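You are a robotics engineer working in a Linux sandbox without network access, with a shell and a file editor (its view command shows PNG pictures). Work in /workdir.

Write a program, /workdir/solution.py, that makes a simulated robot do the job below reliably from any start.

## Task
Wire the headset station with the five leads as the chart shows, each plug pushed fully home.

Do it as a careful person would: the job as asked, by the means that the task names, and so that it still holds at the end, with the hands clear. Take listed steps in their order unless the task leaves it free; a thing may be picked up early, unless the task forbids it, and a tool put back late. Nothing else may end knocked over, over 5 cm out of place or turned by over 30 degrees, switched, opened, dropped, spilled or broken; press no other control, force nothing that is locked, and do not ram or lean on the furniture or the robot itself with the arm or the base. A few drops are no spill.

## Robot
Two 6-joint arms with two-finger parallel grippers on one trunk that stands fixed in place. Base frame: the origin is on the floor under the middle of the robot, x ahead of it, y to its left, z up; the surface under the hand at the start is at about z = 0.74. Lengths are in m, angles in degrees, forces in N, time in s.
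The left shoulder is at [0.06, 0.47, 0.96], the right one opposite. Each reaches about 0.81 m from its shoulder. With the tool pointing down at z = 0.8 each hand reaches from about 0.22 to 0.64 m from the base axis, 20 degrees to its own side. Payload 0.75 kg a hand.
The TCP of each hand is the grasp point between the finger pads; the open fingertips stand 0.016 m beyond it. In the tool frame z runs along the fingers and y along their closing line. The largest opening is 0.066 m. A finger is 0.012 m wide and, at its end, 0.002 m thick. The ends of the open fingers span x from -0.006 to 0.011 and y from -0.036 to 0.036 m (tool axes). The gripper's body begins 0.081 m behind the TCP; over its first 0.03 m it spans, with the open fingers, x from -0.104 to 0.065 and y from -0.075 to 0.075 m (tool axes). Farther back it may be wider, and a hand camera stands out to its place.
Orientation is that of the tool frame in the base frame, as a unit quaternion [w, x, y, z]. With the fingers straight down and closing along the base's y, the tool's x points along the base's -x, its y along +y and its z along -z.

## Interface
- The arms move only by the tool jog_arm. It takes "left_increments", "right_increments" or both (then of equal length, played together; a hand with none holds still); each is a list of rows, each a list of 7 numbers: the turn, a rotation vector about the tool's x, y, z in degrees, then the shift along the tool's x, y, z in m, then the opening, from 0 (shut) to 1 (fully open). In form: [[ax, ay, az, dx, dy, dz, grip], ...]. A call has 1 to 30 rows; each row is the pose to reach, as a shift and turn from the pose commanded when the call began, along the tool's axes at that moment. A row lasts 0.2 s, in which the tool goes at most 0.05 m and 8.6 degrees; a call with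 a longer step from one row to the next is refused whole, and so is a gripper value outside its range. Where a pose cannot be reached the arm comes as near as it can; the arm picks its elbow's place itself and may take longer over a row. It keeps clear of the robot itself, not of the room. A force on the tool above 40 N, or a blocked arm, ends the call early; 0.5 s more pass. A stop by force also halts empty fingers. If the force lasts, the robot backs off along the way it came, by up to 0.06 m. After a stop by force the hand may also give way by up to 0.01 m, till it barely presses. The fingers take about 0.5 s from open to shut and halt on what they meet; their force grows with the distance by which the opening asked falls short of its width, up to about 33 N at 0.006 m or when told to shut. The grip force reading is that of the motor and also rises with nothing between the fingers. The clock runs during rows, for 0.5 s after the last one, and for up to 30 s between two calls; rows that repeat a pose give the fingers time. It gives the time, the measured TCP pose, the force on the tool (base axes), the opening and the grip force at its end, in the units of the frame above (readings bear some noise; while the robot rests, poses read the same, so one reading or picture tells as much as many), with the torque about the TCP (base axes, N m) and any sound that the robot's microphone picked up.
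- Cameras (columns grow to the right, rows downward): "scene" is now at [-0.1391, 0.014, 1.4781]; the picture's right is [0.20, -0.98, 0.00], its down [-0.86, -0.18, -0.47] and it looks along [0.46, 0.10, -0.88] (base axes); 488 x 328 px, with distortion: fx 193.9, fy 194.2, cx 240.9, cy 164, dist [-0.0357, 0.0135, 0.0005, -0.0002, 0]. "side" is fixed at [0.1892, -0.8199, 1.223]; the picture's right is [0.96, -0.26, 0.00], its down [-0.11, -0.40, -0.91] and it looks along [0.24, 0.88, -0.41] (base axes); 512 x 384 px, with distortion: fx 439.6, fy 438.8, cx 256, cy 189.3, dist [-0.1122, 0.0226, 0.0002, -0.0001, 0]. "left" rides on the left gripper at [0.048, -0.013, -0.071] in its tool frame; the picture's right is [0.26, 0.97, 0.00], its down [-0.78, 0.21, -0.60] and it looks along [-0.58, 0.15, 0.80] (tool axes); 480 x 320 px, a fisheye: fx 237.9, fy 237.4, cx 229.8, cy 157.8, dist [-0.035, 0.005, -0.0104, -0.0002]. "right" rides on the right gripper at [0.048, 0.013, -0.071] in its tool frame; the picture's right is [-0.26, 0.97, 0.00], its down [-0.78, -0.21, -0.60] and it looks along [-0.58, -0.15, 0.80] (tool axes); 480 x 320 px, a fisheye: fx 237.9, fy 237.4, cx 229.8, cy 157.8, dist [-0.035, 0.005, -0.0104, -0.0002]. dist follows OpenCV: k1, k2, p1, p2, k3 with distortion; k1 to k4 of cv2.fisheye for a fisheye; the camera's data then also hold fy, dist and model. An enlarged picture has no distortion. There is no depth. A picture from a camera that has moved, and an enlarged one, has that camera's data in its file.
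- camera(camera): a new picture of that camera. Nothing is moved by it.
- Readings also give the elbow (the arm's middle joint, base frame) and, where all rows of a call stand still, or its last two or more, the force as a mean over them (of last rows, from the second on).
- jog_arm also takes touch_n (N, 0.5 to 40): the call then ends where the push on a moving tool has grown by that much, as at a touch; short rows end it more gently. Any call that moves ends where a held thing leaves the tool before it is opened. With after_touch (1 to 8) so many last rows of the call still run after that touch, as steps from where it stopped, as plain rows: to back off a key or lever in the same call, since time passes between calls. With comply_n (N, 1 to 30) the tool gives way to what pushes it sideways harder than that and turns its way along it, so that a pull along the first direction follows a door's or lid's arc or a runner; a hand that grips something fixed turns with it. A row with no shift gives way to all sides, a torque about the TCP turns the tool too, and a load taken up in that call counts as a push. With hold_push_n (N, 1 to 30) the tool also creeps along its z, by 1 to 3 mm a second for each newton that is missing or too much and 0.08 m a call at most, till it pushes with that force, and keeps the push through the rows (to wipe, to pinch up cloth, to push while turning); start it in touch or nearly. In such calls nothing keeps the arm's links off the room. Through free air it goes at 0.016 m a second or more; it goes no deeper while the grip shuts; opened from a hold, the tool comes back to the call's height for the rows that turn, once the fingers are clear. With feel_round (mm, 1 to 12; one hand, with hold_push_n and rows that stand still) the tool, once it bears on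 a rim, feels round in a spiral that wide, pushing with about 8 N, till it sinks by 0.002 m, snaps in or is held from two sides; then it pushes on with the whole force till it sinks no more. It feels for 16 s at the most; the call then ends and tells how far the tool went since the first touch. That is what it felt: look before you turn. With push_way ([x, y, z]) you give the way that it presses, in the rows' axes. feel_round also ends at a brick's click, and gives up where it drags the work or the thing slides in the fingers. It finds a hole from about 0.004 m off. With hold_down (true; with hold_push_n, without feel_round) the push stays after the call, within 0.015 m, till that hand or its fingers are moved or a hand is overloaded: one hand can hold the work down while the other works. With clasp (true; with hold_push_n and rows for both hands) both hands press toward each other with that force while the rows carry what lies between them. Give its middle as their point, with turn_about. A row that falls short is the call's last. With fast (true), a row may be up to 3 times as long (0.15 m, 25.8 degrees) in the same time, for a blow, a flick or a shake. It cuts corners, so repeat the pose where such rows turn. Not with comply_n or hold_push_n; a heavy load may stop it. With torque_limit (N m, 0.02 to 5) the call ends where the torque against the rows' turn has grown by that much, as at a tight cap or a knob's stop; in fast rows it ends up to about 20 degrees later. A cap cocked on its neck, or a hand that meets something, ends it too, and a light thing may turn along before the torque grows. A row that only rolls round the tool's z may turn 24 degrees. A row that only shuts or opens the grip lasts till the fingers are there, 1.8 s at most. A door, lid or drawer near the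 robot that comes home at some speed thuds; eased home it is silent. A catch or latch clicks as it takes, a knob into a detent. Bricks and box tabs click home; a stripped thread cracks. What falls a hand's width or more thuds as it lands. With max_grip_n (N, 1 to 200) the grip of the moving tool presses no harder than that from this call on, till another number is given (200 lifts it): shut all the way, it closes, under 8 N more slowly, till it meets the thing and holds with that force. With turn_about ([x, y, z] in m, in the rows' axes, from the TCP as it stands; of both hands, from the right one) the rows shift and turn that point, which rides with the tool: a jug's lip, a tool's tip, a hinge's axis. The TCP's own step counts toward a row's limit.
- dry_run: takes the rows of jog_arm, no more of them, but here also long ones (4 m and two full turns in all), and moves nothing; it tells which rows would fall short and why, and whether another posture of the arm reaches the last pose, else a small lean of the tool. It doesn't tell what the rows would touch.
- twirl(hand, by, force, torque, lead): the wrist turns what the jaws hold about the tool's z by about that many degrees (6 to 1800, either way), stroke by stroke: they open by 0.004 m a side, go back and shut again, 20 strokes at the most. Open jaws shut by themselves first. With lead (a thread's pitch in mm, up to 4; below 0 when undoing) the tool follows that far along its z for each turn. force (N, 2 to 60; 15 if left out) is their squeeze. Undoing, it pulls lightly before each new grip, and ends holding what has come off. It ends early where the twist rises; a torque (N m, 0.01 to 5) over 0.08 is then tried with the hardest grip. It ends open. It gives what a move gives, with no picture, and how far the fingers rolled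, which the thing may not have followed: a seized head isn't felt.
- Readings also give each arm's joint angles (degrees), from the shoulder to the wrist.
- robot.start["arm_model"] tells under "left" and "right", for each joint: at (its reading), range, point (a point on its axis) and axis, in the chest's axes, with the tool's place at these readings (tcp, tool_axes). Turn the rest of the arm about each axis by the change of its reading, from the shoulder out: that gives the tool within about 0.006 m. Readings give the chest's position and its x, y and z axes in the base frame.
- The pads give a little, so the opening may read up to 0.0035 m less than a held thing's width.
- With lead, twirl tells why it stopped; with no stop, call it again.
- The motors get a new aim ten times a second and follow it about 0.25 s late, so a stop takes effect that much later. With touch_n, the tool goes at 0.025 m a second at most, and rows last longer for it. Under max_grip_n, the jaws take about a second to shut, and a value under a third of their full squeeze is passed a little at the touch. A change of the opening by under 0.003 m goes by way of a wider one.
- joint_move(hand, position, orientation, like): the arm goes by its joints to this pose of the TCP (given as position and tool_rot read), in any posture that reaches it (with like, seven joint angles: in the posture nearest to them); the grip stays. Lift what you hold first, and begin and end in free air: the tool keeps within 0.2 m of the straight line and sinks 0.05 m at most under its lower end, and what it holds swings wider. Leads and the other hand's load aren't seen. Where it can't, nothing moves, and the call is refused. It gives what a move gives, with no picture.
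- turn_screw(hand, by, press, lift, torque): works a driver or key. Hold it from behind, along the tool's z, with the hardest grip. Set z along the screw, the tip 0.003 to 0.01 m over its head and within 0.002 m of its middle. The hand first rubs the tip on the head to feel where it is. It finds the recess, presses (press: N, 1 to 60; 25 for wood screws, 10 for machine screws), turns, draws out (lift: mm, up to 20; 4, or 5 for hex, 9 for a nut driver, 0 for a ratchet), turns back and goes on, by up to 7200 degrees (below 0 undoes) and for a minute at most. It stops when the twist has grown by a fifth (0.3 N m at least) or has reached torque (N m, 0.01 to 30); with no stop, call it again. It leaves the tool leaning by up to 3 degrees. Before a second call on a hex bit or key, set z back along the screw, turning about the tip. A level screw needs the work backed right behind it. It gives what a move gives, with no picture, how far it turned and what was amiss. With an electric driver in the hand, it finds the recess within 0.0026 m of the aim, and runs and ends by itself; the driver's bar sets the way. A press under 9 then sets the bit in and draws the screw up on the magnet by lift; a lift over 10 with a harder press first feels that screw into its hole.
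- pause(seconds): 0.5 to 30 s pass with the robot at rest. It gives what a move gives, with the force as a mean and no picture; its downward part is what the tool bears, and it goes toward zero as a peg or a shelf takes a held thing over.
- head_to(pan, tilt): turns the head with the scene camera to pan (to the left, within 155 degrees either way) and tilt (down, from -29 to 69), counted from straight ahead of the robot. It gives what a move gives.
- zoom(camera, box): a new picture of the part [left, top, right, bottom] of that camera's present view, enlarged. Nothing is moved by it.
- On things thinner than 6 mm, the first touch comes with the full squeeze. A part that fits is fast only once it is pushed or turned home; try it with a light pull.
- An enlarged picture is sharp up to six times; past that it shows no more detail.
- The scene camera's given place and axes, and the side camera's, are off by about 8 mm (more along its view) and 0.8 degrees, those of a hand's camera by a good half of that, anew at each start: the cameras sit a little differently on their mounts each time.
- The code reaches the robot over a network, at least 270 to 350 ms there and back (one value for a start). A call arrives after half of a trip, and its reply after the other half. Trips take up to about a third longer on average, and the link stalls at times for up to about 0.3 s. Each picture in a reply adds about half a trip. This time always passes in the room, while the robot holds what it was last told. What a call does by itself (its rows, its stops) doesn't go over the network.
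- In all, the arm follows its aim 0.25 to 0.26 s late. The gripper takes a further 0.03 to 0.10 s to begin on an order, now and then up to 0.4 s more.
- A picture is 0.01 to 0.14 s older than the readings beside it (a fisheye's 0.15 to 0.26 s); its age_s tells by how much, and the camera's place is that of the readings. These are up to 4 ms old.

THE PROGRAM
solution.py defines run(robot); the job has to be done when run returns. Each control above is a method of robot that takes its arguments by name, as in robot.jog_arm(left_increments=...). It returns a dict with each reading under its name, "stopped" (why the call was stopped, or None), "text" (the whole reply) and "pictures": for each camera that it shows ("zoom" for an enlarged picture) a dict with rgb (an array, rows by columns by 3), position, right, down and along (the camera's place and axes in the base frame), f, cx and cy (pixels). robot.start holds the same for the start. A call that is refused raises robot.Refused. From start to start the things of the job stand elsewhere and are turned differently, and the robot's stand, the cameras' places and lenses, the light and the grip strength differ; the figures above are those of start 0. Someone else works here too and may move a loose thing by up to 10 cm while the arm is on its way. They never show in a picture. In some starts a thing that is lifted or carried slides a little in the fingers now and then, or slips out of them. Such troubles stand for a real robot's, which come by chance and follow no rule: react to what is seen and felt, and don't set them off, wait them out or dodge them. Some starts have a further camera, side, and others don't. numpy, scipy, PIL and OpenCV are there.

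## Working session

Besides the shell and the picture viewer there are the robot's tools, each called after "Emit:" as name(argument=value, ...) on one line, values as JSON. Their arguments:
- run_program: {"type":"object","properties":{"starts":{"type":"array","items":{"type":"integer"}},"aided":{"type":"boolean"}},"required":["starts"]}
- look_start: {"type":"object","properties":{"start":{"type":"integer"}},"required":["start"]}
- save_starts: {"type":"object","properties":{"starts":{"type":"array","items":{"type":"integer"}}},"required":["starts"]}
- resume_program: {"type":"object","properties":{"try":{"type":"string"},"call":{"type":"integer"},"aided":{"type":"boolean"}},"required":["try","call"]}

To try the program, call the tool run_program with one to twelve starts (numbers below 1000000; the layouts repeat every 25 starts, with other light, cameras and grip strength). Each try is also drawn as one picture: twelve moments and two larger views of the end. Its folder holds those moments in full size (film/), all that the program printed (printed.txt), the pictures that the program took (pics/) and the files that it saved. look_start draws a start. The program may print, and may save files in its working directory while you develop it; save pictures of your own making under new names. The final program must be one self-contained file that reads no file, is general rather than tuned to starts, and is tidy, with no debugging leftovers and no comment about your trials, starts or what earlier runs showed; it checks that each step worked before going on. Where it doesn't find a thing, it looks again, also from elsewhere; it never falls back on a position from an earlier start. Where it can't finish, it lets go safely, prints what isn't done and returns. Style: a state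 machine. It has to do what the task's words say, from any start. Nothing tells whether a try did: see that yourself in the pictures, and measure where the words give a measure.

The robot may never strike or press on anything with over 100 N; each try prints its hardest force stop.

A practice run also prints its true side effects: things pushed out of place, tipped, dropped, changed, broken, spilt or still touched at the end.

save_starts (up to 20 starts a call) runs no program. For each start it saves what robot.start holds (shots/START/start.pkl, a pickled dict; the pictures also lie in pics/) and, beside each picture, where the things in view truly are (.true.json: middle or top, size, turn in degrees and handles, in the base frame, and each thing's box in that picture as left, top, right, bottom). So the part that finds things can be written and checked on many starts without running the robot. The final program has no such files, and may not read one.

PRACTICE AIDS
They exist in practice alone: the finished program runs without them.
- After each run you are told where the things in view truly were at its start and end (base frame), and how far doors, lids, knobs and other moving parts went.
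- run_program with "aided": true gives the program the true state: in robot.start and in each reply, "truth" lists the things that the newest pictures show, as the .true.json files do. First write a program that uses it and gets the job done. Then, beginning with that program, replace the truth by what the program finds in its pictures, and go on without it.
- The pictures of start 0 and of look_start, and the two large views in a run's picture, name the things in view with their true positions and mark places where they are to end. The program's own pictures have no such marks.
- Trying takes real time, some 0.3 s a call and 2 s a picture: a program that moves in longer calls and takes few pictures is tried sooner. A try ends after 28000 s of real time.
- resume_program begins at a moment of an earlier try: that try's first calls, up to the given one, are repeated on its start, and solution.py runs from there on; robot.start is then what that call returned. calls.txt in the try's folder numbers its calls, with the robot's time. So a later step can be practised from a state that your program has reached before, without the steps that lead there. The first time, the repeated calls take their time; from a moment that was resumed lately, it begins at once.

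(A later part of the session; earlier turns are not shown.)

```bash
cd /workdir && sed -n 1,140p solution.py
```

```text
"""Wires the headset station: five leads, ten plugs, each pushed home till it snaps.

The head finds the row of devices and the loose plugs. The hand cameras measure sockets and plugs by fitting
models of their edges to the pictures. The class Wiring, at the end, is the state machine that does the job.
"""

import contextlib
import functools
import itertools
import math
import re
from collections import Counter
from dataclasses import dataclass, replace

import cv2
import numpy as np
from scipy import sparse
from scipy.spatial.transform import Rotation

MM = 0.001


# ---------------------------------------------------------------------------------------------
# Poses: 4 x 4 matrices, lengths in metres
# ---------------------------------------------------------------------------------------------

def pose(position=(0, 0, 0), rotation=np.eye(3)):
    """One pose, or an array of them."""
    matrix = np.zeros(np.broadcast_shapes(np.shape(position)[:-1], np.shape(rotation)[:-2]) + (4, 4))
    matrix[..., :3, :3], matrix[..., :3, 3], matrix[..., 3, 3] = rotation, position, 1
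    return matrix


def turn(axes, *degrees):
    """A rotation about the named axes, each turned along with those before it; or an array of them."""
    matrix = np.eye(3)
    for axis, angle in zip(axes, map(np.radians, degrees)):
        still, a, b = {"x": (0, 1, 2), "y": (1, 2, 0), "z": (2, 0, 1)}[axis]
        single = np.zeros(np.shape(angle) + (3, 3))
        single[..., still, still] = 1
        single[..., a, a] = single[..., b, b] = np.cos(angle)
        single[..., a, b], single[..., b, a] = -np.sin(angle), np.sin(angle)
        matrix = matrix @ single
    return matrix


def ahead(millimetres):
    return pose([millimetres * MM, 0, 0])


def up(millimetres):
    return pose([0, 0, millimetres * MM])


def inverse(matrix):
    return pose(-matrix[:3, :3].T @ matrix[:3, 3], matrix[:3, :3].T)


def apply(matrix, points):
    if matrix.ndim == 3:
        return points @ matrix[:, :3, :3].transpose(0, 2, 1) + matrix[:, None, :3, 3]
    return np.asarray(points, float) @ matrix[:3, :3].T + matrix[:3, 3]


def step_of(matrix):
    """A pose as six numbers: its shift, then its rotation vector in radians."""
    return np.concatenate([matrix[:3, 3], Rotation.from_matrix(matrix[:3, :3]).as_rotvec()])


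def pose_of(step):
    return pose(step[:3], Rotation.from_rotvec(step[3:]).as_matrix())


def unit(vectors):
    vectors = np.asarray(vectors, float)
    return vectors / np.maximum(np.linalg.norm(vectors, axis=-1, keepdims=True), 1e-12)


def heading(matrix):
    """The direction of a pose's x axis seen from above, in degrees."""
    return math.degrees(math.atan2(matrix[1, 0], matrix[0, 0]))


def levelled(matrix):
    return pose(matrix[:3, 3], turn("z", heading(matrix)))


def distance(one, other):
    return float(np.linalg.norm(one[:3, 3] - other[:3, 3]))


def box(xs, ys, zs):
    return np.array(list(itertools.product(xs, ys, zs)), float)


def spread(millimetres, degrees):
    """Standard deviations of a pose step, from shifts in mm and turns in degrees."""
    return np.concatenate([np.broadcast_to(millimetres, 3) * MM, np.radians(np.broadcast_to(degrees, 3))])


# ---------------------------------------------------------------------------------------------
# The arms' kinematics. Joints, in degrees: base, shoulder, elbow, forearm roll, wrist, wrist roll
# ---------------------------------------------------------------------------------------------

SIDE = {"left": 1, "right": -1}
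UPPER_ARM, FOREARM, HAND_LENGTH = np.array([0.06, 0.0, 0.30]), 0.30, 0.1995
LOWEST, HIGHEST = np.array([-120, -60, 25, -150, 9, -170]), np.array([120, 69.5, 165, 150, 122, 170])
EASY_ROOM = np.array([20, 16, 20, 80, 24, 30])
TOOL_AXES = np.array([[0, 0, 1], [0, 1, 0], [-1, 0, 0]], float)


def shoulder(side):
    return np.array([0.06, 0.47 * SIDE[side], 0.96])


def forward(side, joints):
    sign = SIDE[side]
    upper = pose(shoulder(side), turn("zy", -sign * joints[0], joints[1]))
    lower = upper @ pose(UPPER_ARM, turn("y", joints[2] - 90))
    wrist = lower @ pose([FOREARM, 0, 0], turn("xyx", -sign * joints[3], joints[4], -sign * joints[5]))
    return wrist @ pose([HAND_LENGTH, 0, 0], TOOL_AXES)


def backward(side, tool):
    """The joints for a tool pose, or an array of them, with the elbow up and the wrist bent down."""
    def slope(rise, length):
        return np.degrees(np.arctan2(rise, length))

    def corner(a, b, opposite):
        return np.degrees(np.arccos(np.clip((a * a + b * b - opposite ** 2) / (2 * a * b), -1, 1)))

    x, y, z = np.moveaxis(tool[..., :3, 3] - HAND_LENGTH * tool[..., :3, 2] - shoulder(side), -1, 0)
    upper, span, offset = np.linalg.norm(UPPER_ARM), np.sqrt(x * x + y * y + z * z), slope(*UPPER_ARM[::2])
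    base = slope(y, x)
    lift = slope(np.hypot(x, y), z) - corner(upper, span, FOREARM) - offset
    elbow = 180 - corner(upper, FOREARM, span) + offset
    rest = turn("yz", 90 - lift - elbow, -base) @ tool[..., :3, :3] @ TOOL_AXES.T
    bend = np.degrees(np.arccos(np.clip(rest[..., 0, 0], -1, 1)))
    roll, spin = slope(rest[..., 1, 0], -rest[..., 2, 0]), slope(rest[..., 0, 1], rest[..., 0, 2])
    return np.stack([-SIDE[side] * base, lift, elbow, -SIDE[side] * roll, bend, -SIDE[side] * spin], axis=-1)
```

Emit:
run_program(starts=[224,225,226,227,228,229,230,231,232,233,234,236])

```text
start 224: the program ran to its end; ended at 1431 s after 528 calls; force stops 0; side effects: none; picture: runs/045_start224/film.png
truly, at the start (base frame, m): white lead middle [0.312, 0.041, 0.743]; white plug middle [0.414, 0.029, 0.745], turned -110.0 degrees; white plug middle [0.4, -0.018, 0.745], turned -112.0 degrees; red lead middle [0.279, -0.199, 0.743]; red plug middle [0.383, -0.183, 0.746], turned -95.0 degrees; red plug middle [0.379, -0.231, 0.746], turned -95.0 degrees; black lead middle [0.356, 0.108, 0.744]; black plug middle [0.451, 0.18, 0.745], turned -64.0 degrees; black plug middle [0.472, 0.137, 0.745], turned -66.0 degrees; blue lead middle [0.287, 0.369, 0.743]; blue plug middle [0.391, 0.351, 0.745], turned -113.0 degrees; blue plug middle [0.372, 0.307, 0.745], turned -113.0 degrees; yellow lead middle [0.333, -0.119, 0.743]; yellow plug middle [0.432, -0.086, 0.746], turned -85.0 degrees; yellow plug middle [0.437, -0.133, 0.746], turned -85.0 degrees
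truly, at the end (base frame, m): white lead middle [0.371, 0.297, 0.756]; white plug middle [0.47, 0.354, 0.768], turned -88.0 degrees; white plug middle [0.469, 0.241, 0.768], turned -90.0 degrees; red lead middle [0.37, 0.14, 0.757]; red plug middle [0.47, 0.189, 0.769], turned -90.0 degrees; red plug middle [0.47, 0.09, 0.769], turned -91.0 degrees; black lead middle [0.363, -0.06, 0.755]; black plug middle [0.469, 0.04, 0.768], turned -89.0 degrees; black plug middle [0.469, -0.16, 0.768], turned -91.0 degrees; blue lead middle [0.376, -0.06, 0.756]; blue plug middle [0.469, -0.108, 0.768], turned -90.0 degrees; blue plug middle [0.469, -0.01, 0.768], turned -90.0 degrees; yellow lead middle [0.374, -0.271, 0.755]; yellow plug middle [0.473, -0.212, 0.768], turned -90.0 degrees; yellow plug middle [0.473, -0.33, 0.768], turned -90.0 degrees

start 225: the program ran to its end; ended at 1210 s after 461 calls; force stops 0; side effects: none; picture: runs/045_start225/film.png
truly, at the start (base frame, m): white lead middle [0.326, -0.013, 0.744]; white plug middle [0.42, 0.054, 0.745], turned -63.0 degrees; white plug middle [0.427, -0.052, 0.745], turned -91.0 degrees; red lead middle [0.372, -0.286, 0.743]; red plug middle [0.477, -0.287, 0.746], turned -104.0 degrees; red plug middle [0.465, -0.334, 0.746], turned -104.0 degrees; black lead middle [0.359, 0.052, 0.743]; black plug middle [0.45, 0.112, 0.746], turned -72.0 degrees; black plug middle [0.475, 0.098, 0.746], turned -62.0 degrees; blue lead middle [0.263, 0.228, 0.743]; blue plug middle [0.363, 0.262, 0.745], turned -84.0 degrees; blue plug middle [0.368, 0.215, 0.745], turned -84.0 degrees; yellow lead middle [0.329, -0.111, 0.743]; yellow plug middle [0.432, -0.089, 0.746], turned -91.0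 degrees; yellow plug middle [0.431, -0.137, 0.746], turned -91.0 degrees
truly, at the end (base frame, m): white lead middle [0.421, 0.246, 0.756]; white plug middle [0.52, 0.305, 0.768], turned -89.0 degrees; white plug middle [0.519, 0.191, 0.769], turned -90.0 degrees; red lead middle [0.429, 0.091, 0.756]; red plug middle [0.52, 0.04, 0.768], turned -90.0 degrees; red plug middle [0.52, 0.139, 0.768], turned -90.0 degrees; black lead middle [0.413, -0.109, 0.753]; black plug middle [0.519, -0.01, 0.769], turned -90.0 degrees; black plug middle [0.518, -0.21, 0.768], turned -91.0 degrees; blue lead middle [0.419, -0.107, 0.756]; blue plug middle [0.519, -0.06, 0.769], turned -90.0 degrees; blue plug middle [0.519, -0.158, 0.769], turned -90.0 degrees; yellow lead middle [0.424, -0.32, 0.756]; yellow plug middle [0.523, -0.262, 0.769], turned -90.0 degrees; yellow plug middle [0.522, -0.38, 0.768], turned -90.0 degrees
blue lead, link unit USB: the plug is to be drawn out by its lead
blue lead, link unit USB: the plug is to be drawn out by its lead
blue lead, link unit USB: the plug is to be drawn out by its lead

start 226: the program ran to its end; ended at 1164 s after 441 calls; force stops 0; side effects: none; picture: runs/045_start226/film.png
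truly, at the start (base frame, m): white lead middle [0.409, 0.162, 0.743]; white plug middle [0.511, 0.161, 0.744], turned -104.0 degrees; white plug middle [0.503, 0.114, 0.745], turned -104.0 degrees; red lead middle [0.32, -0.145, 0.743]; red plug middle [0.425, -0.141, 0.746], turned -101.0 degrees; red plug middle [0.416, -0.188, 0.746], turned -101.0 degrees; black lead middle [0.364, 0.276, 0.743]; black plug middle [0.483, 0.286, 0.745], turned -97.0 degrees; black plug middle [0.477, 0.239, 0.745], turned -97.0 degrees; blue lead middle [0.403, 0.463, 0.743]; blue plug middle [0.508, 0.463, 0.745], turned -103.0 degrees; blue plug middle [0.498, 0.417, 0.745], turned -103.0 degrees; yellow lead middle [0.327, 0.018, 0.743]; yellow plug middle [0.42, 0.068, 0.746], turned -75.0 degrees; yellow plug middle [0.432, 0.021, 0.746], turned -75.0 degrees
truly, at the end (base frame, m): white lead middle [0.421, 0.396, 0.756]; white plug middle [0.519, 0.453, 0.768], turned -85.0 degrees; white plug middle [0.519, 0.341, 0.768], turned -90.0 degrees; red lead middle [0.42, 0.24, 0.757]; red plug middle [0.52, 0.289, 0.769], turned -90.0 degrees; red plug middle [0.52, 0.19, 0.769], turned -91.0 degrees; black lead middle [0.413, 0.04, 0.755]; black plug middle [0.519, 0.14, 0.768], turned -89.0 degrees; black plug middle [0.519, -0.06, 0.769], turned -91.0 degrees; blue lead middle [0.419, 0.042, 0.757]; blue plug middle [0.519, 0.09, 0.769], turned -90.0 degrees; blue plug middle [0.519, -0.008, 0.768], turned -90.0 degrees; yellow lead middle [0.424, -0.171, 0.755]; yellow plug middle [0.523, -0.112, 0.768], turned -90.0 degrees; yellow plug middle [0.523, -0.23, 0.768], turned -90.0 degrees

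start 227: the program ran to its end; ended at 1689 s after 643 calls; force stops 0; side effects: none; picture: runs/045_start227/film.png
truly, at the start (base frame, m): white lead middle [0.322, -0.01, 0.744]; white plug middle [0.423, -0.027, 0.744], turned -112.0 degrees; white plug middle [0.408, -0.072, 0.745], turned -114.0 degrees; red lead middle [0.415, -0.265, 0.744]; red plug middle [0.513, -0.304, 0.746], turned -125.0 degrees; red plug middle [0.486, -0.342, 0.746], turned -127.0 degrees; black lead middle [0.303, 0.061, 0.744]; black plug middle [0.417, 0.104, 0.745], turned -79.0 degrees; black plug middle [0.42, 0.059, 0.745], turned -81.0 degrees; blue lead middle [0.356, 0.176, 0.743]; blue plug middle [0.451, 0.222, 0.745], turned -77.0 degrees; blue plug middle [0.462, 0.175, 0.745], turned -77.0 degrees; yellow lead middle [0.378, -0.215, 0.744]; yellow plug middle [0.458, -0.148, 0.746], turned -63.0 degrees; yellow plug middle [0.481, -0.19, 0.747], turned -65.0 degrees
truly, at the end (base frame, m): white lead middle [0.421, 0.196, 0.757]; white plug middle [0.519, 0.254, 0.768], turned -85.0 degrees; white plug middle [0.519, 0.141, 0.769], turned -90.0 degrees; red lead middle [0.42, 0.04, 0.756]; red plug middle [0.52, 0.089, 0.768], turned -90.0 degrees; red plug middle [0.52, -0.01, 0.769], turned -91.0 degrees; black lead middle [0.432, -0.158, 0.76]; black plug middle [0.518, -0.26, 0.769], turned -90.0 degrees; black plug middle [0.519, -0.06, 0.768], turned -89.0 degrees; blue lead middle [0.419, -0.157, 0.755]; blue plug middle [0.519, -0.11, 0.768], turned -90.0 degrees; blue plug middle [0.519, -0.207, 0.768], turned -91.0 degrees; yellow lead middle [0.424, -0.371, 0.756]; yellow plug middle [0.523, -0.312, 0.769], turned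 -90.0 degrees; yellow plug middle [0.523, -0.43, 0.769], turned -90.0 degrees
black lead, mini computer VIDEO: the fingers don't get down beside the plug
black lead, mini computer VIDEO: the plug has swivelled in the fingers

start 228: the program ran to its end; ended at 1054 s after 397 calls; force stops 0; side effects: none; picture: runs/045_start228/film.png
truly, at the start (base frame, m): white lead middle [0.266, 0.097, 0.743]; white plug middle [0.356, 0.146, 0.744], turned -75.0 degrees; white plug middle [0.372, 0.101, 0.745], turned -75.0 degrees; red lead middle [0.295, -0.215, 0.743]; red plug middle [0.387, -0.164, 0.746], turned -74.0 degrees; red plug middle [0.4, -0.21, 0.746], turned -74.0 degrees; black lead middle [0.344, 0.246, 0.743]; black plug middle [0.454, 0.201, 0.745], turned -124.0 degrees; black plug middle [0.427, 0.162, 0.745], turned -124.0 degrees; blue lead middle [0.359, 0.359, 0.743]; blue plug middle [0.463, 0.347, 0.745], turned -110.0 degrees; blue plug middle [0.447, 0.302, 0.745], turned -110.0 degrees; yellow lead middle [0.306, 0.036, 0.745]; yellow plug middle [0.408, 0.009, 0.746], turned -118.0 degrees; yellow plug middle [0.385, -0.033, 0.746], turned -118.0 degrees; wiring chart middle [0.728, 0.001, 0.873], turned -82.0 degrees
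truly, at the end (base frame, m): white lead middle [0.371, 0.348, 0.756]; white plug middle [0.469, 0.405, 0.768], turned -88.0 degrees; white plug middle [0.469, 0.291, 0.769], turned -90.0 degrees; red lead middle [0.379, 0.191, 0.759]; red plug middle [0.47, 0.14, 0.769], turned -91.0 degrees; red plug middle [0.47, 0.239, 0.769], turned -90.0 degrees; black lead middle [0.363, -0.01, 0.756]; black plug middle [0.469, 0.09, 0.769], turned -89.0 degrees; black plug middle [0.469, -0.11, 0.769], turned -90.0 degrees; blue lead middle [0.369, -0.009, 0.757]; blue plug middle [0.469, 0.04, 0.769], turned -90.0 degrees; blue plug middle [0.469, -0.058, 0.769], turned -90.0 degrees; yellow lead middle [0.374, -0.221, 0.755]; yellow plug middle [0.473, -0.162, 0.768], turned -90.0 degrees; yellow plug middle [0.473, -0.28, 0.768], turned -90.0 degrees

start 229: the program ran to its end; ended at 1261 s after 473 calls; force stops 0; side effects: none; picture: runs/045_start229/film.png
truly, at the start (base frame, m): white lead middle [0.349, -0.076, 0.742]; white plug middle [0.446, -0.071, 0.744], turned -91.0 degrees; white plug middle [0.449, -0.119, 0.745], turned -91.0 degrees; red lead middle [0.348, -0.361, 0.743]; red plug middle [0.421, -0.286, 0.746], turned -57.0 degrees; red plug middle [0.447, -0.326, 0.746], turned -57.0 degrees; black lead middle [0.28, 0.17, 0.743]; black plug middle [0.398, 0.154, 0.745], turned -110.0 degrees; black plug middle [0.382, 0.108, 0.745], turned -110.0 degrees; blue lead middle [0.286, 0.298, 0.743]; blue plug middle [0.384, 0.337, 0.745], turned -82.0 degrees; blue plug middle [0.391, 0.289, 0.745], turned -82.0 degrees; yellow lead middle [0.28, -0.192, 0.743]; yellow plug middle [0.355, -0.119, 0.746], turned -59.0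 degrees; yellow plug middle [0.38, -0.16, 0.746], turned -59.0 degrees; wiring chart middle [0.758, -0.103, 0.873], turned -87.0 degrees
truly, at the end (base frame, m): white lead middle [0.373, 0.308, 0.756]; white plug middle [0.469, 0.354, 0.768], turned -87.0 degrees; white plug middle [0.469, 0.241, 0.768], turned -90.0 degrees; red lead middle [0.379, 0.141, 0.758]; red plug middle [0.47, 0.09, 0.769], turned -90.0 degrees; red plug middle [0.47, 0.189, 0.769], turned -90.0 degrees; black lead middle [0.363, -0.061, 0.755]; black plug middle [0.469, 0.04, 0.768], turned -89.0 degrees; black plug middle [0.469, -0.16, 0.768], turned -91.0 degrees; blue lead middle [0.379, -0.06, 0.756]; blue plug middle [0.469, -0.108, 0.768], turned -90.0 degrees; blue plug middle [0.469, -0.01, 0.768], turned -90.0 degrees; yellow lead middle [0.374, -0.271, 0.755]; yellow plug middle [0.473, -0.212, 0.768], turned -90.0 degrees; yellow plug middle [0.473, -0.33, 0.768], turned -90.0 degrees
black lead, link unit VIDEO: the plug is no longer to be seen

start 230: the program ran to its end; ended at 1174 s after 447 calls; force stops 0; side effects: none; picture: runs/045_start230/film.png
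truly, at the start (base frame, m): white lead middle [0.36, 0.039, 0.743]; white plug middle [0.456, 0.005, 0.744], turned -123.0 degrees; white plug middle [0.433, -0.037, 0.745], turned -123.0 degrees; red lead middle [0.351, -0.204, 0.743]; red plug middle [0.455, -0.22, 0.746], turned -112.0 degrees; red plug middle [0.437, -0.264, 0.746], turned -112.0 degrees; black lead middle [0.334, 0.175, 0.743]; black plug middle [0.452, 0.161, 0.745], turned -109.0 degrees; black plug middle [0.437, 0.115, 0.745], turned -109.0 degrees; blue lead middle [0.352, 0.282, 0.743]; blue plug middle [0.445, 0.329, 0.745], turned -76.0 degrees; blue plug middle [0.457, 0.283, 0.745], turned -76.0 degrees; yellow lead middle [0.258, -0.071, 0.743]; yellow plug middle [0.36, -0.045, 0.746], turned -89.0 degrees; yellow plug middle [0.361, -0.093, 0.746], turned -89.0 degrees
truly, at the end (base frame, m): white lead middle [0.371, 0.298, 0.756]; white plug middle [0.469, 0.355, 0.768], turned -89.0 degrees; white plug middle [0.469, 0.241, 0.769], turned -90.0 degrees; red lead middle [0.37, 0.141, 0.756]; red plug middle [0.47, 0.189, 0.768], turned -90.0 degrees; red plug middle [0.47, 0.09, 0.768], turned -90.0 degrees; black lead middle [0.363, -0.06, 0.755]; black plug middle [0.469, 0.04, 0.768], turned -89.0 degrees; black plug middle [0.469, -0.16, 0.768], turned -91.0 degrees; blue lead middle [0.379, -0.059, 0.757]; blue plug middle [0.469, -0.107, 0.768], turned -91.0 degrees; blue plug middle [0.469, -0.01, 0.769], turned -90.0 degrees; yellow lead middle [0.374, -0.271, 0.755]; yellow plug middle [0.473, -0.212, 0.768], turned -90.0 degrees; yellow plug middle [0.473, -0.33, 0.768], turned -90.0 degrees

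start 231: the program ran to its end; ended at 1193 s after 443 calls; force stops 0; side effects: none; picture: runs/045_start231/film.png
truly, at the start (base frame, m): white lead middle [0.333, 0.057, 0.743]; white plug middle [0.424, 0.105, 0.744], turned -75.0 degrees; white plug middle [0.439, 0.059, 0.745], turned -75.0 degrees; red lead middle [0.317, -0.212, 0.743]; red plug middle [0.409, -0.16, 0.746], turned -74.0 degrees; red plug middle [0.422, -0.207, 0.746], turned -74.0 degrees; black lead middle [0.339, 0.242, 0.743]; black plug middle [0.458, 0.226, 0.745], turned -110.0 degrees; black plug middle [0.441, 0.181, 0.745], turned -110.0 degrees; blue lead middle [0.331, 0.375, 0.743]; blue plug middle [0.426, 0.422, 0.745], turned -77.0 degrees; blue plug middle [0.437, 0.375, 0.745], turned -77.0 degrees; yellow lead middle [0.387, -0.121, 0.743]; yellow plug middle [0.469, -0.055, 0.746], turned -64.0 degrees; yellow plug middle [0.49, -0.098, 0.746], turned -64.0 degrees
truly, at the end (base frame, m): white lead middle [0.421, 0.347, 0.757]; white plug middle [0.519, 0.404, 0.768], turned -87.0 degrees; white plug middle [0.519, 0.291, 0.769], turned -90.0 degrees; red lead middle [0.42, 0.19, 0.757]; red plug middle [0.52, 0.239, 0.769], turned -90.0 degrees; red plug middle [0.52, 0.14, 0.769], turned -90.0 degrees; black lead middle [0.413, -0.009, 0.755]; black plug middle [0.519, 0.09, 0.769], turned -89.0 degrees; black plug middle [0.519, -0.11, 0.769], turned -90.0 degrees; blue lead middle [0.419, -0.009, 0.756]; blue plug middle [0.519, 0.04, 0.768], turned -90.0 degrees; blue plug middle [0.519, -0.058, 0.768], turned -90.0 degrees; yellow lead middle [0.424, -0.222, 0.755]; yellow plug middle [0.523, -0.162, 0.768], turned -90.0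 degrees; yellow plug middle [0.523, -0.28, 0.768], turned -90.0 degrees

start 232: the program ran to its end; ended at 1442 s after 527 calls; force stops 0; side effects: none; picture: runs/045_start232/film.png
truly, at the start (base frame, m): white lead middle [0.403, -0.004, 0.743]; white plug middle [0.499, -0.035, 0.744], turned -121.0 degrees; white plug middle [0.48, -0.079, 0.745], turned -123.0 degrees; red lead middle [0.409, -0.367, 0.743]; red plug middle [0.496, -0.307, 0.746], turned -69.0 degrees; red plug middle [0.513, -0.352, 0.746], turned -69.0 degrees; black lead middle [0.375, 0.101, 0.743]; black plug middle [0.491, 0.123, 0.745], turned -87.0 degrees; black plug middle [0.493, 0.081, 0.745], turned -91.0 degrees; blue lead middle [0.397, 0.226, 0.743]; blue plug middle [0.484, 0.286, 0.745], turned -68.0 degrees; blue plug middle [0.502, 0.241, 0.745], turned -68.0 degrees; yellow lead middle [0.369, -0.202, 0.743]; yellow plug middle [0.472, -0.185, 0.746], turned -94.0 degrees; yellow plug middle [0.469, -0.233, 0.746], turned -94.0 degrees
truly, at the end (base frame, m): white lead middle [0.421, 0.199, 0.756]; white plug middle [0.519, 0.254, 0.768], turned -88.0 degrees; white plug middle [0.519, 0.141, 0.769], turned -92.0 degrees; red lead middle [0.429, 0.046, 0.764]; red plug middle [0.52, -0.01, 0.768], turned 88.0 degrees; red plug middle [0.52, 0.089, 0.768], turned -89.0 degrees; black lead middle [0.413, -0.161, 0.757]; black plug middle [0.518, -0.061, 0.77], turned -89.0 degrees; black plug middle [0.519, -0.26, 0.769], turned -91.0 degrees; blue lead middle [0.42, -0.152, 0.756]; blue plug middle [0.519, -0.11, 0.768], turned -90.0 degrees; blue plug middle [0.519, -0.208, 0.769], turned -90.0 degrees; yellow lead middle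 [0.424, -0.371, 0.756]; yellow plug middle [0.523, -0.312, 0.768], turned -89.0 degrees; yellow plug middle [0.523, -0.43, 0.768], turned -90.0 degrees
blue lead, mini computer USB: the plug has come out of its socket
red lead, link unit DC: the plug is no longer to be seen
red lead, link unit DC: the plug has swivelled in the fingers

start 233: the program ran to its end; ended at 1067 s after 413 calls; force stops 0; side effects: none; picture: runs/045_start233/film.png
truly, at the start (base frame, m): white lead middle [0.41, 0.105, 0.742]; white plug middle [0.504, 0.155, 0.744], turned -98.0 degrees; white plug middle [0.5, 0.107, 0.745], turned -98.0 degrees; red lead middle [0.316, -0.254, 0.743]; red plug middle [0.421, -0.268, 0.746], turned -111.0 degrees; red plug middle [0.404, -0.313, 0.746], turned -111.0 degrees; black lead middle [0.269, 0.186, 0.743]; black plug middle [0.388, 0.17, 0.745], turned -109.0 degrees; black plug middle [0.372, 0.125, 0.745], turned -109.0 degrees; blue lead middle [0.402, 0.274, 0.743]; blue plug middle [0.503, 0.244, 0.745], turned -119.0 degrees; blue plug middle [0.479, 0.202, 0.745], turned -119.0 degrees; yellow lead middle [0.285, -0.054, 0.743]; yellow plug middle [0.389, -0.033, 0.746], turned -92.0 degrees; yellow plug middle [0.387, -0.081, 0.746], turned -92.0 degrees
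truly, at the end (base frame, m): white lead middle [0.427, 0.276, 0.756]; white plug middle [0.519, 0.354, 0.768], turned -89.0 degrees; white plug middle [0.519, 0.241, 0.768], turned -90.0 degrees; red lead middle [0.42, 0.14, 0.757]; red plug middle [0.52, 0.189, 0.769], turned -90.0 degrees; red plug middle [0.52, 0.09, 0.769], turned -91.0 degrees; black lead middle [0.413, -0.059, 0.755]; black plug middle [0.519, 0.04, 0.769], turned -89.0 degrees; black plug middle [0.519, -0.159, 0.768], turned -92.0 degrees; blue lead middle [0.419, -0.059, 0.757]; blue plug middle [0.518, -0.01, 0.769], turned -89.0 degrees; blue plug middle [0.519, -0.108, 0.769], turned -91.0 degrees; yellow lead middle [0.424, -0.27, 0.755]; yellow plug middle [0.523, -0.212, 0.768], turned -90.0 degrees; yellow plug middle [0.522, -0.33, 0.768], turned -90.0 degrees

start 234: the program ran to its end; ended at 1162 s after 441 calls; force stops 0; side effects: none; picture: runs/045_start234/film.png
truly, at the start (base frame, m): white lead middle [0.342, 0.017, 0.743]; white plug middle [0.422, 0.082, 0.744], turned -64.0 degrees; white plug middle [0.446, 0.04, 0.745], turned -64.0 degrees; red lead middle [0.271, -0.308, 0.743]; red plug middle [0.347, -0.235, 0.746], turned -60.0 degrees; red plug middle [0.371, -0.277, 0.746], turned -60.0 degrees; black lead middle [0.283, 0.223, 0.743]; black plug middle [0.4, 0.203, 0.745], turned -111.0 degrees; black plug middle [0.383, 0.158, 0.745], turned -111.0 degrees; blue lead middle [0.27, 0.335, 0.743]; blue plug middle [0.37, 0.367, 0.745], turned -85.0 degrees; blue plug middle [0.374, 0.319, 0.745], turned -85.0 degrees; yellow lead middle [0.282, -0.141, 0.743]; yellow plug middle [0.362, -0.073, 0.746], turned -63.0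 degrees; yellow plug middle [0.384, -0.116, 0.746], turned -63.0 degrees
truly, at the end (base frame, m): white lead middle [0.371, 0.297, 0.757]; white plug middle [0.47, 0.355, 0.768], turned -88.0 degrees; white plug middle [0.469, 0.241, 0.769], turned -90.0 degrees; red lead middle [0.378, 0.141, 0.758]; red plug middle [0.47, 0.09, 0.769], turned -91.0 degrees; red plug middle [0.47, 0.189, 0.768], turned -90.0 degrees; black lead middle [0.363, -0.059, 0.756]; black plug middle [0.469, 0.04, 0.769], turned -89.0 degrees; black plug middle [0.469, -0.16, 0.768], turned -91.0 degrees; blue lead middle [0.369, -0.057, 0.756]; blue plug middle [0.469, -0.01, 0.769], turned -90.0 degrees; blue plug middle [0.469, -0.108, 0.768], turned -90.0 degrees; yellow lead middle [0.374, -0.271, 0.755]; yellow plug middle [0.473, -0.212, 0.768], turned -90.0 degrees; yellow plug middle [0.473, -0.33, 0.768], turned -90.0 degrees
black lead, link unit VIDEO: the fingers don't get down beside the plug
black lead, link unit VIDEO: the fingers don't get down beside the plug

start 236: the program ran to its end; ended at 1364 s after 499 calls; force stops 0; side effects: none; picture: runs/045_start236/film.png
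truly, at the start (base frame, m): white lead middle [0.308, -0.042, 0.743]; white plug middle [0.396, 0.005, 0.744], turned -73.0 degrees; white plug middle [0.408, -0.018, 0.746], turned -58.0 degrees; red lead middle [0.376, -0.404, 0.743]; red plug middle [0.456, -0.336, 0.746], turned -63.0 degrees; red plug middle [0.478, -0.379, 0.746], turned -63.0 degrees; black lead middle [0.38, 0.137, 0.743]; black plug middle [0.48, 0.202, 0.745], turned -69.0 degrees; black plug middle [0.497, 0.157, 0.745], turned -69.0 degrees; blue lead middle [0.4, 0.29, 0.743]; blue plug middle [0.504, 0.301, 0.745], turned -97.0 degrees; blue plug middle [0.498, 0.253, 0.745], turned -97.0 degrees; yellow lead middle [0.398, -0.092, 0.745]; yellow plug middle [0.496, -0.126, 0.746], turned -121.0 degrees; yellow plug middle [0.473, -0.168, 0.746], turned -123.0 degrees
truly, at the end (base frame, m): white lead middle [0.481, 0.277, 0.755]; white plug middle [0.519, 0.305, 0.77], turned -90.0 degrees; white plug middle [0.519, 0.192, 0.768], turned -92.0 degrees; red lead middle [0.429, 0.091, 0.756]; red plug middle [0.52, 0.04, 0.768], turned -90.0 degrees; red plug middle [0.52, 0.139, 0.768], turned -89.0 degrees; black lead middle [0.413, -0.108, 0.755]; black plug middle [0.519, -0.01, 0.768], turned -90.0 degrees; black plug middle [0.519, -0.21, 0.768], turned -92.0 degrees; blue lead middle [0.419, -0.109, 0.757]; blue plug middle [0.519, -0.06, 0.769], turned -90.0 degrees; blue plug middle [0.519, -0.158, 0.768], turned -90.0 degrees; yellow lead middle [0.424, -0.321, 0.755]; yellow plug middle [0.523, -0.262, 0.768], turned -90.0 degrees; yellow plug middle [0.523, -0.38, 0.768], turned -90.0 degrees
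blue lead, link unit USB: the fingers don't get down beside the plug
```

```bash
cd /workdir && cat tmp/last.py; python tmp/last.py runs/045_start236 runs/045_start232 runs/045_start227 2>&1 | tail -3; cat runs/045_start236/printed.txt runs/045_start232/printed.txt
```

```text
import sys,glob,cv2,numpy as np
rows=[]
for run in sys.argv[1:]:
    fs=sorted(glob.glob(f'/workdir/runs/{run}/pics/*_zoom.png'),key=lambda f:int(f.split('/')[-1].split('_')[0]))[-10:]
    ims=[cv2.resize(np.clip(cv2.imread(f)[90:390,90:390]*1.35,0,255).astype(np.uint8),(196,196),interpolation=cv2.INTER_AREA)[::-1,::-1].copy() for f in fs]
    cv2.putText(ims[0],run[9:],(3,16),0,0.6,(0,255,255),2); rows.append(np.hstack(ims))
cv2.imwrite('/workdir/tmp/m.png',np.vstack(rows))
    cv2.putText(ims[0],run[9:],(3,16),0,0.6,(0,255,255),2); rows.append(np.hstack(ims))
                ~~~^^^
IndexError: list index out of range
blue lead, link unit USB: the fingers don't get down beside the plug
blue lead, mini computer USB: the plug has come out of its socket
red lead, link unit DC: the plug is no longer to be seen
red lead, link unit DC: the plug has swivelled in the fingers
```

View /workdir/runs/045_start236/film.png

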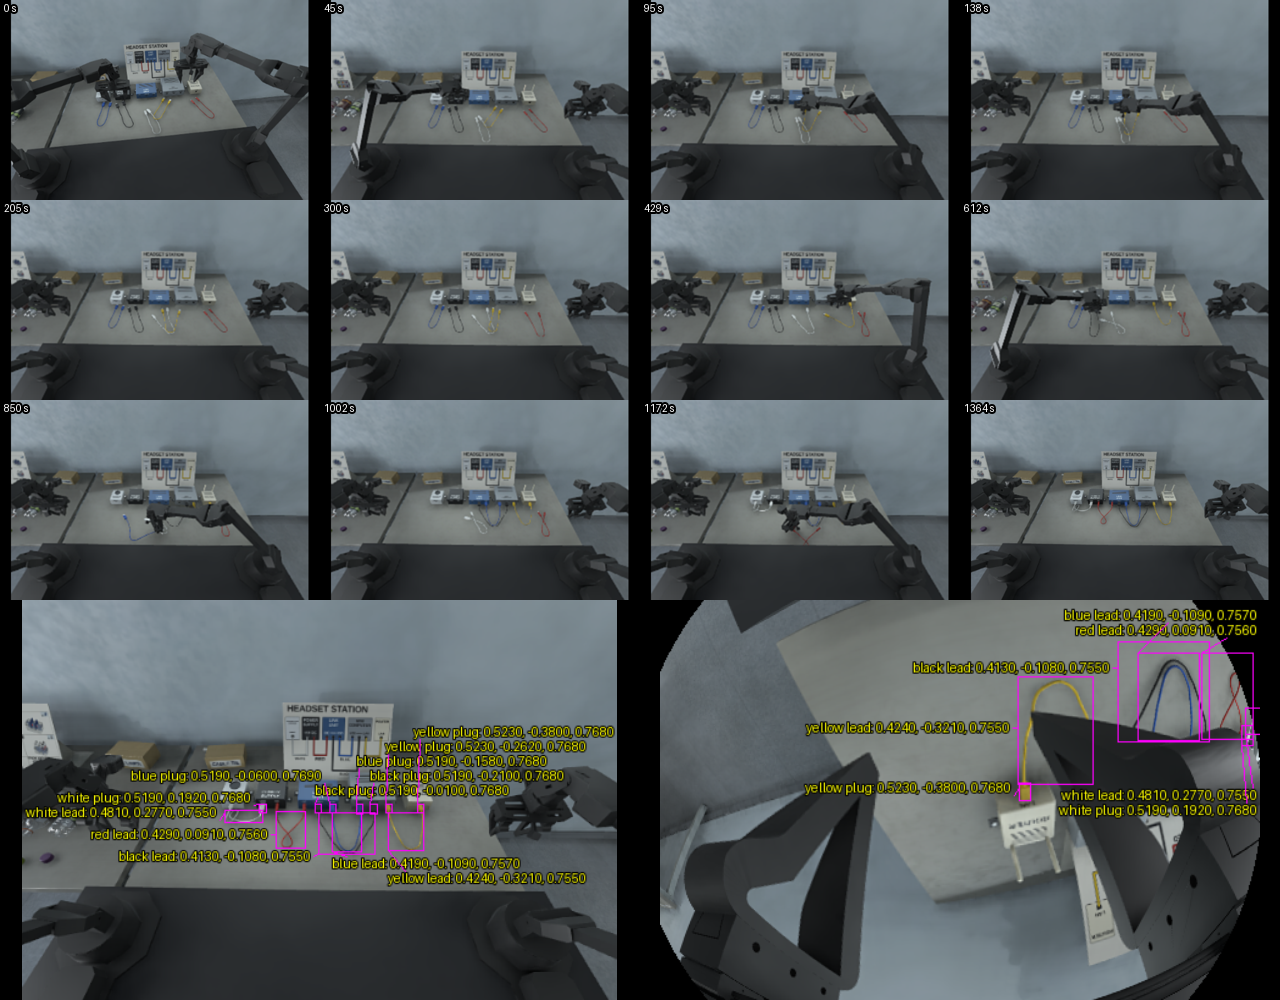

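```bash
cd /workdir && python tmp/last.py 045_start236 045_start232 045_start227 045_start224 045_start225 045_start226 && cp tmp/m.png tmp/m1.png && python tmp/last.py 045_start228 045_start229 045_start230 045_start231 045_start233 045_start234 && cp tmp/m.png tmp/m2.png
```

```text
(no output)
```

View /workdir/tmp/m1.png

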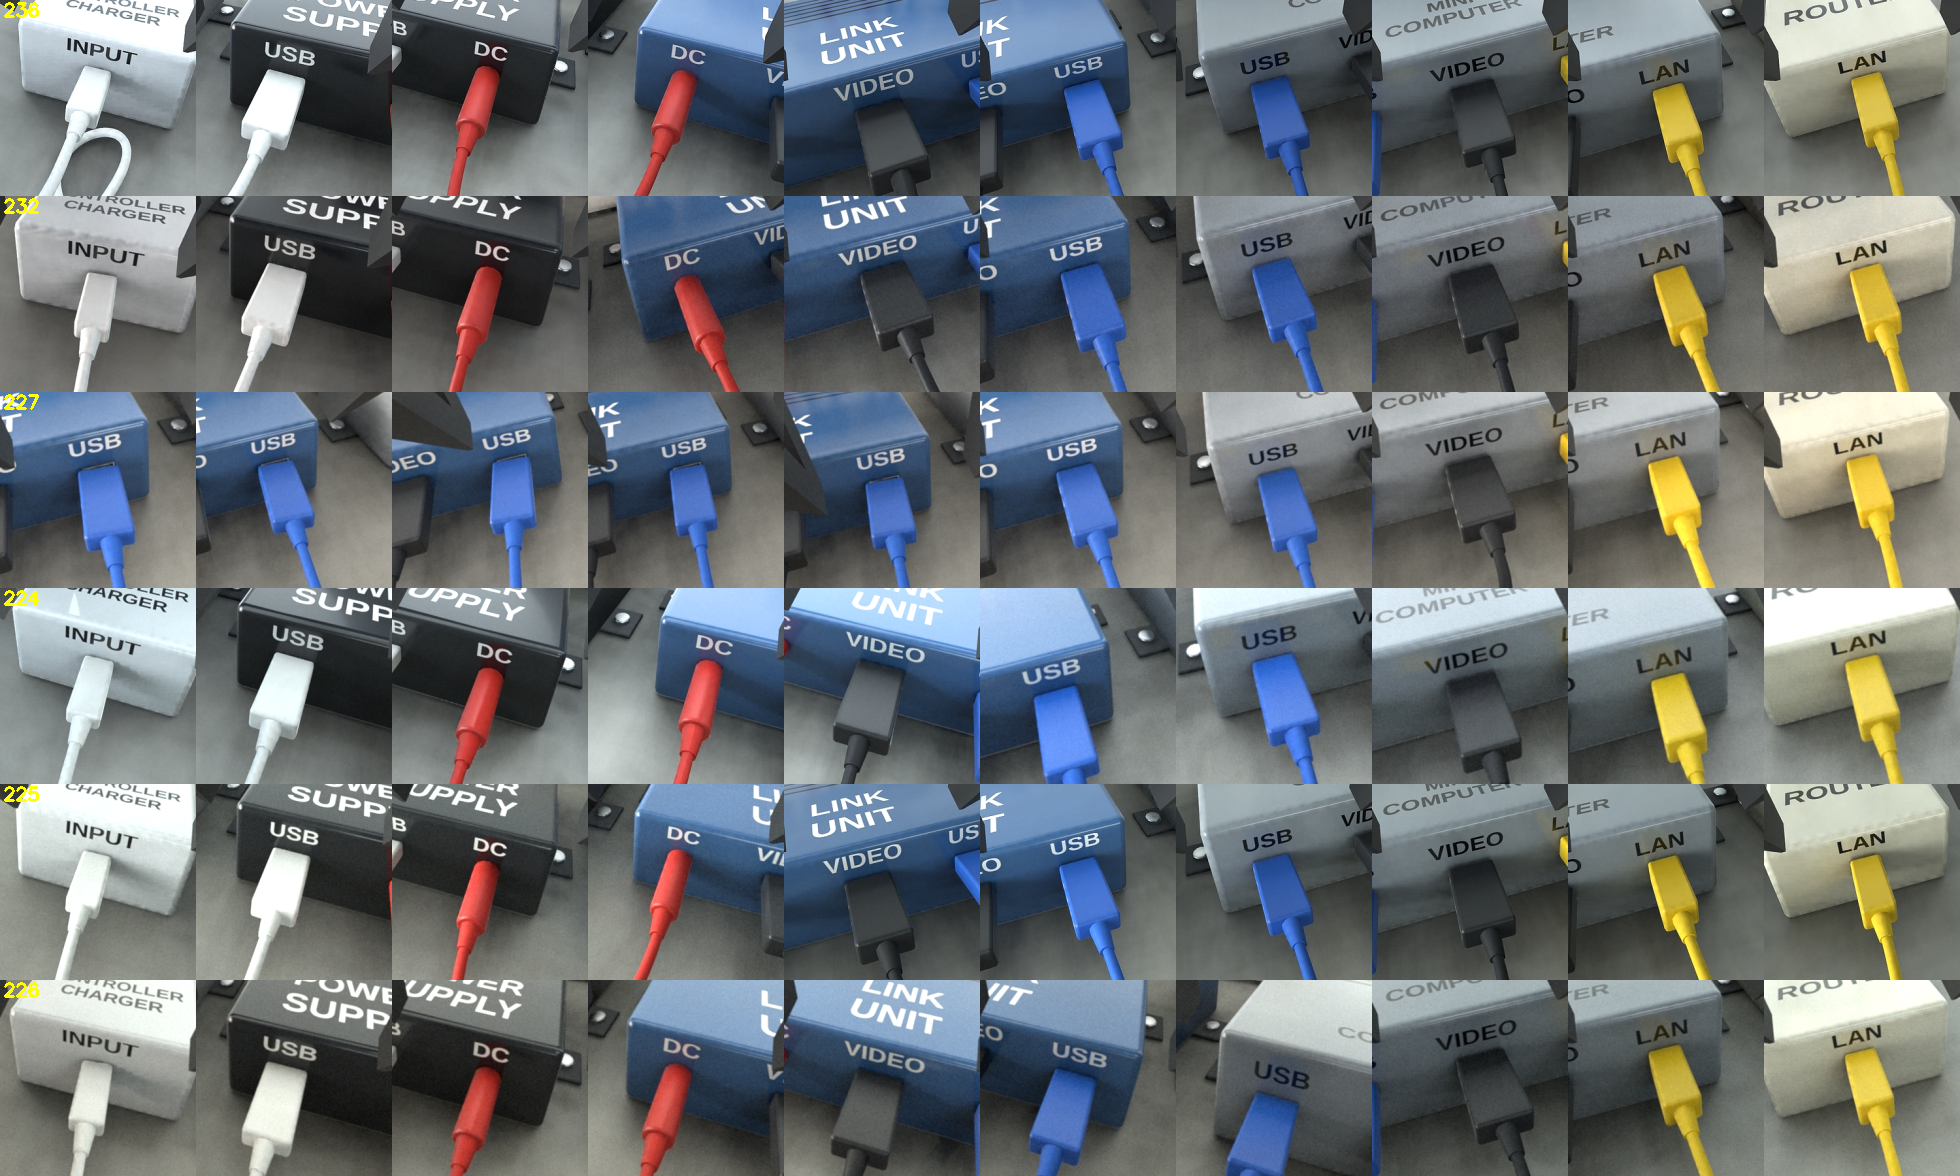

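View /workdir/tmp/m2.png

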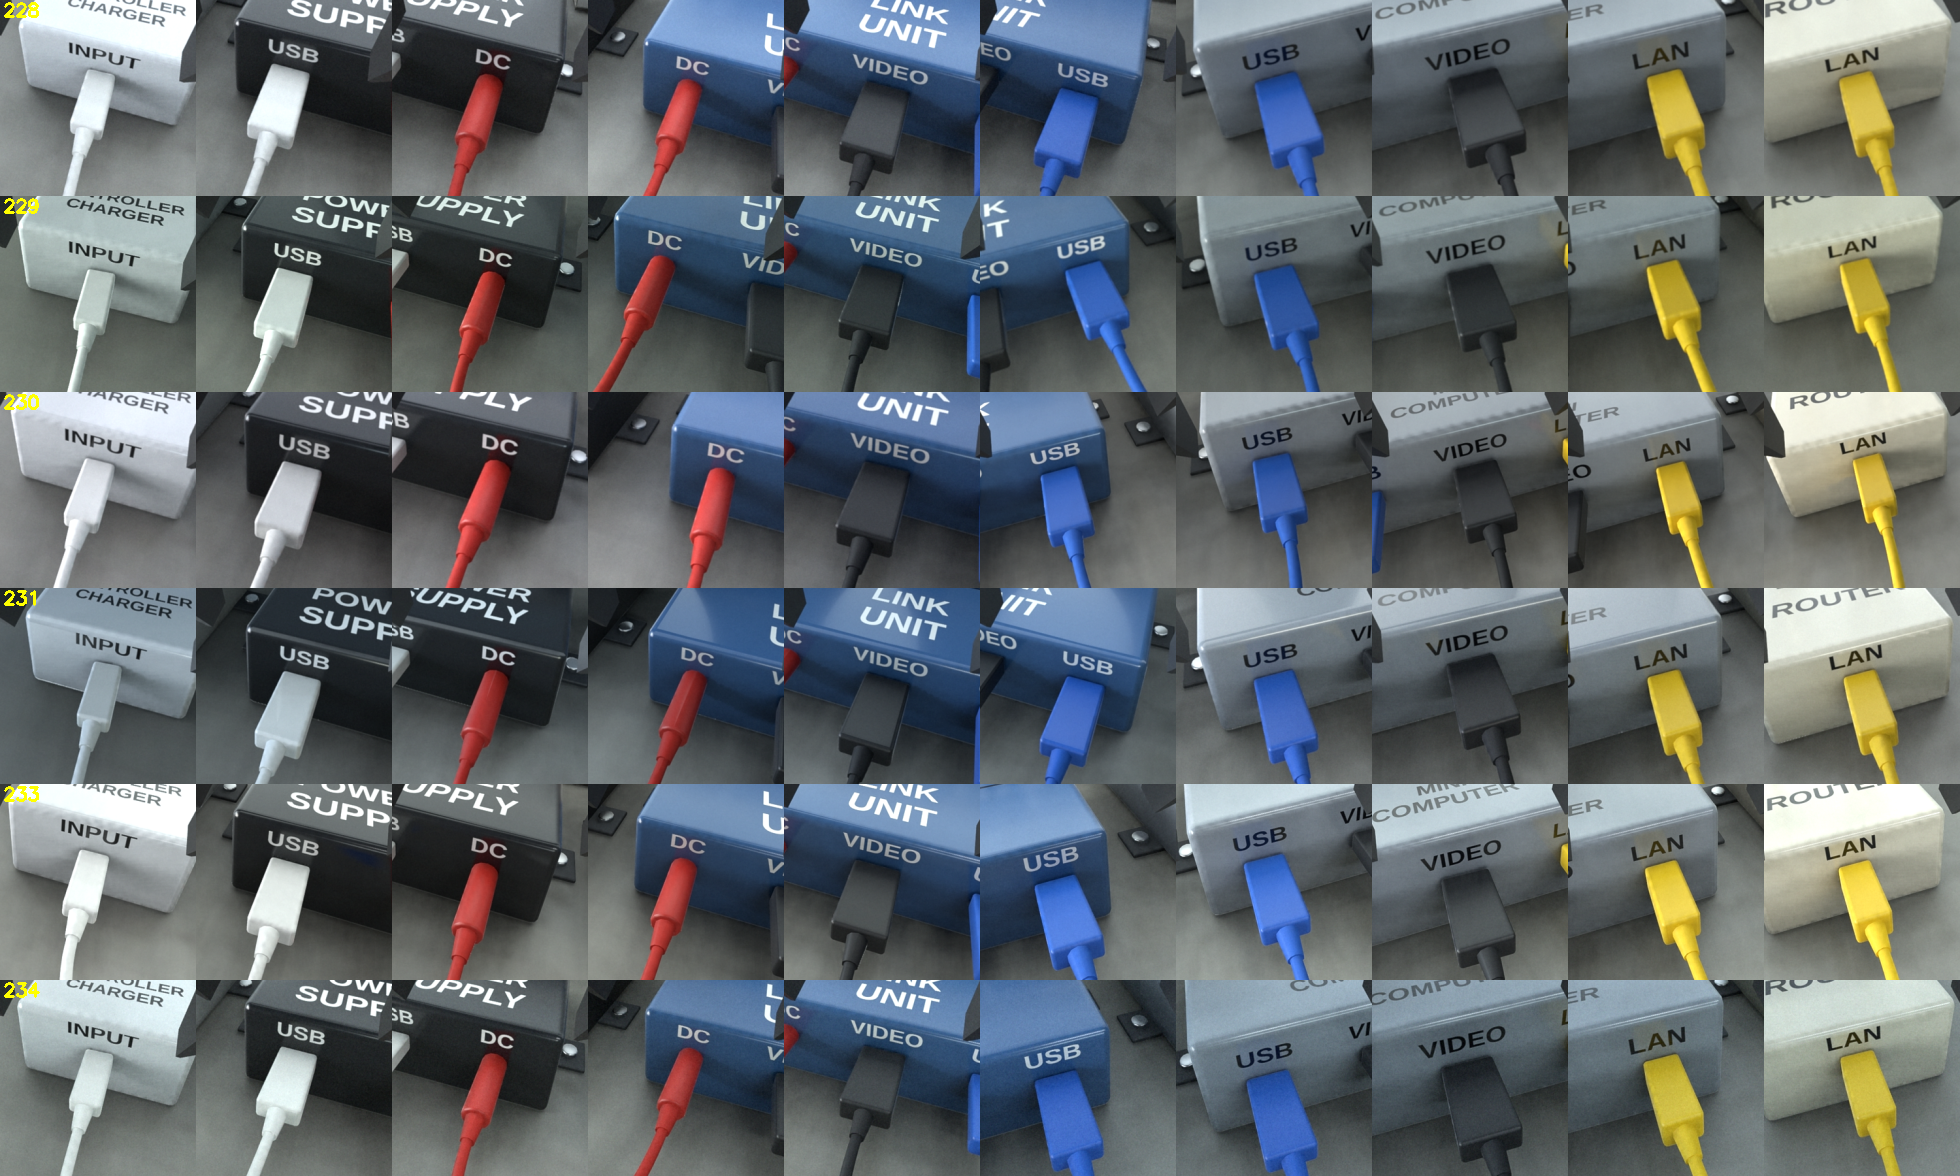

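```bash
cd /workdir && python - <<'E'
import glob,cv2,numpy as np
fs=sorted(glob.glob('runs/045_start227/pics/*_zoom.png'),key=lambda f:int(f.split('/')[-1].split('_')[0]))[-18:]
ims=[]
for f in fs:
    im=cv2.resize(np.clip(cv2.imread(f)[90:390,90:390]*1.35,0,255).astype(np.uint8),(260,260),interpolation=cv2.INTER_AREA)[::-1,::-1].copy()
    cv2.putText(im,f.split('/')[-1][:4],(3,16),0,0.6,(0,255,255),2); ims.append(im)
cv2.imwrite('tmp/m.png',np.vstack([np.hstack(ims[i:i+6]) for i in (0,6,12)]))
E
grep -ciE "thud|fell|fall|left the tool|slip" runs/04[45]_start*/calls.txt | tr '\n' ' '; echo; head -3 runs/045_start232/calls.txt | cut -c1-300
```

```text
runs/044_start212/calls.txt:0 runs/044_start213/calls.txt:0 runs/044_start214/calls.txt:0 runs/044_start215/calls.txt:0 runs/044_start216/calls.txt:0 runs/044_start217/calls.txt:0 runs/044_start218/calls.txt:0 runs/044_start219/calls.txt:0 runs/044_start220/calls.txt:0 runs/044_start221/calls.txt:0 runs/044_start222/calls.txt:0 runs/044_start223/calls.txt:0 runs/045_start224/calls.txt:0 runs/045_start225/calls.txt:0 runs/045_start226/calls.txt:0 runs/045_start227/calls.txt:0 runs/045_start228/calls.txt:0 runs/045_start229/calls.txt:0 runs/045_start230/calls.txt:0 runs/045_start231/calls.txt:0 runs/045_start232/calls.txt:0 runs/045_start233/calls.txt:0 runs/045_start234/calls.txt:0 runs/045_start236/calls.txt:0 
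1 2.4 s joint_move
2 5.6 s jog_arm
3 6.0 s zoom
```

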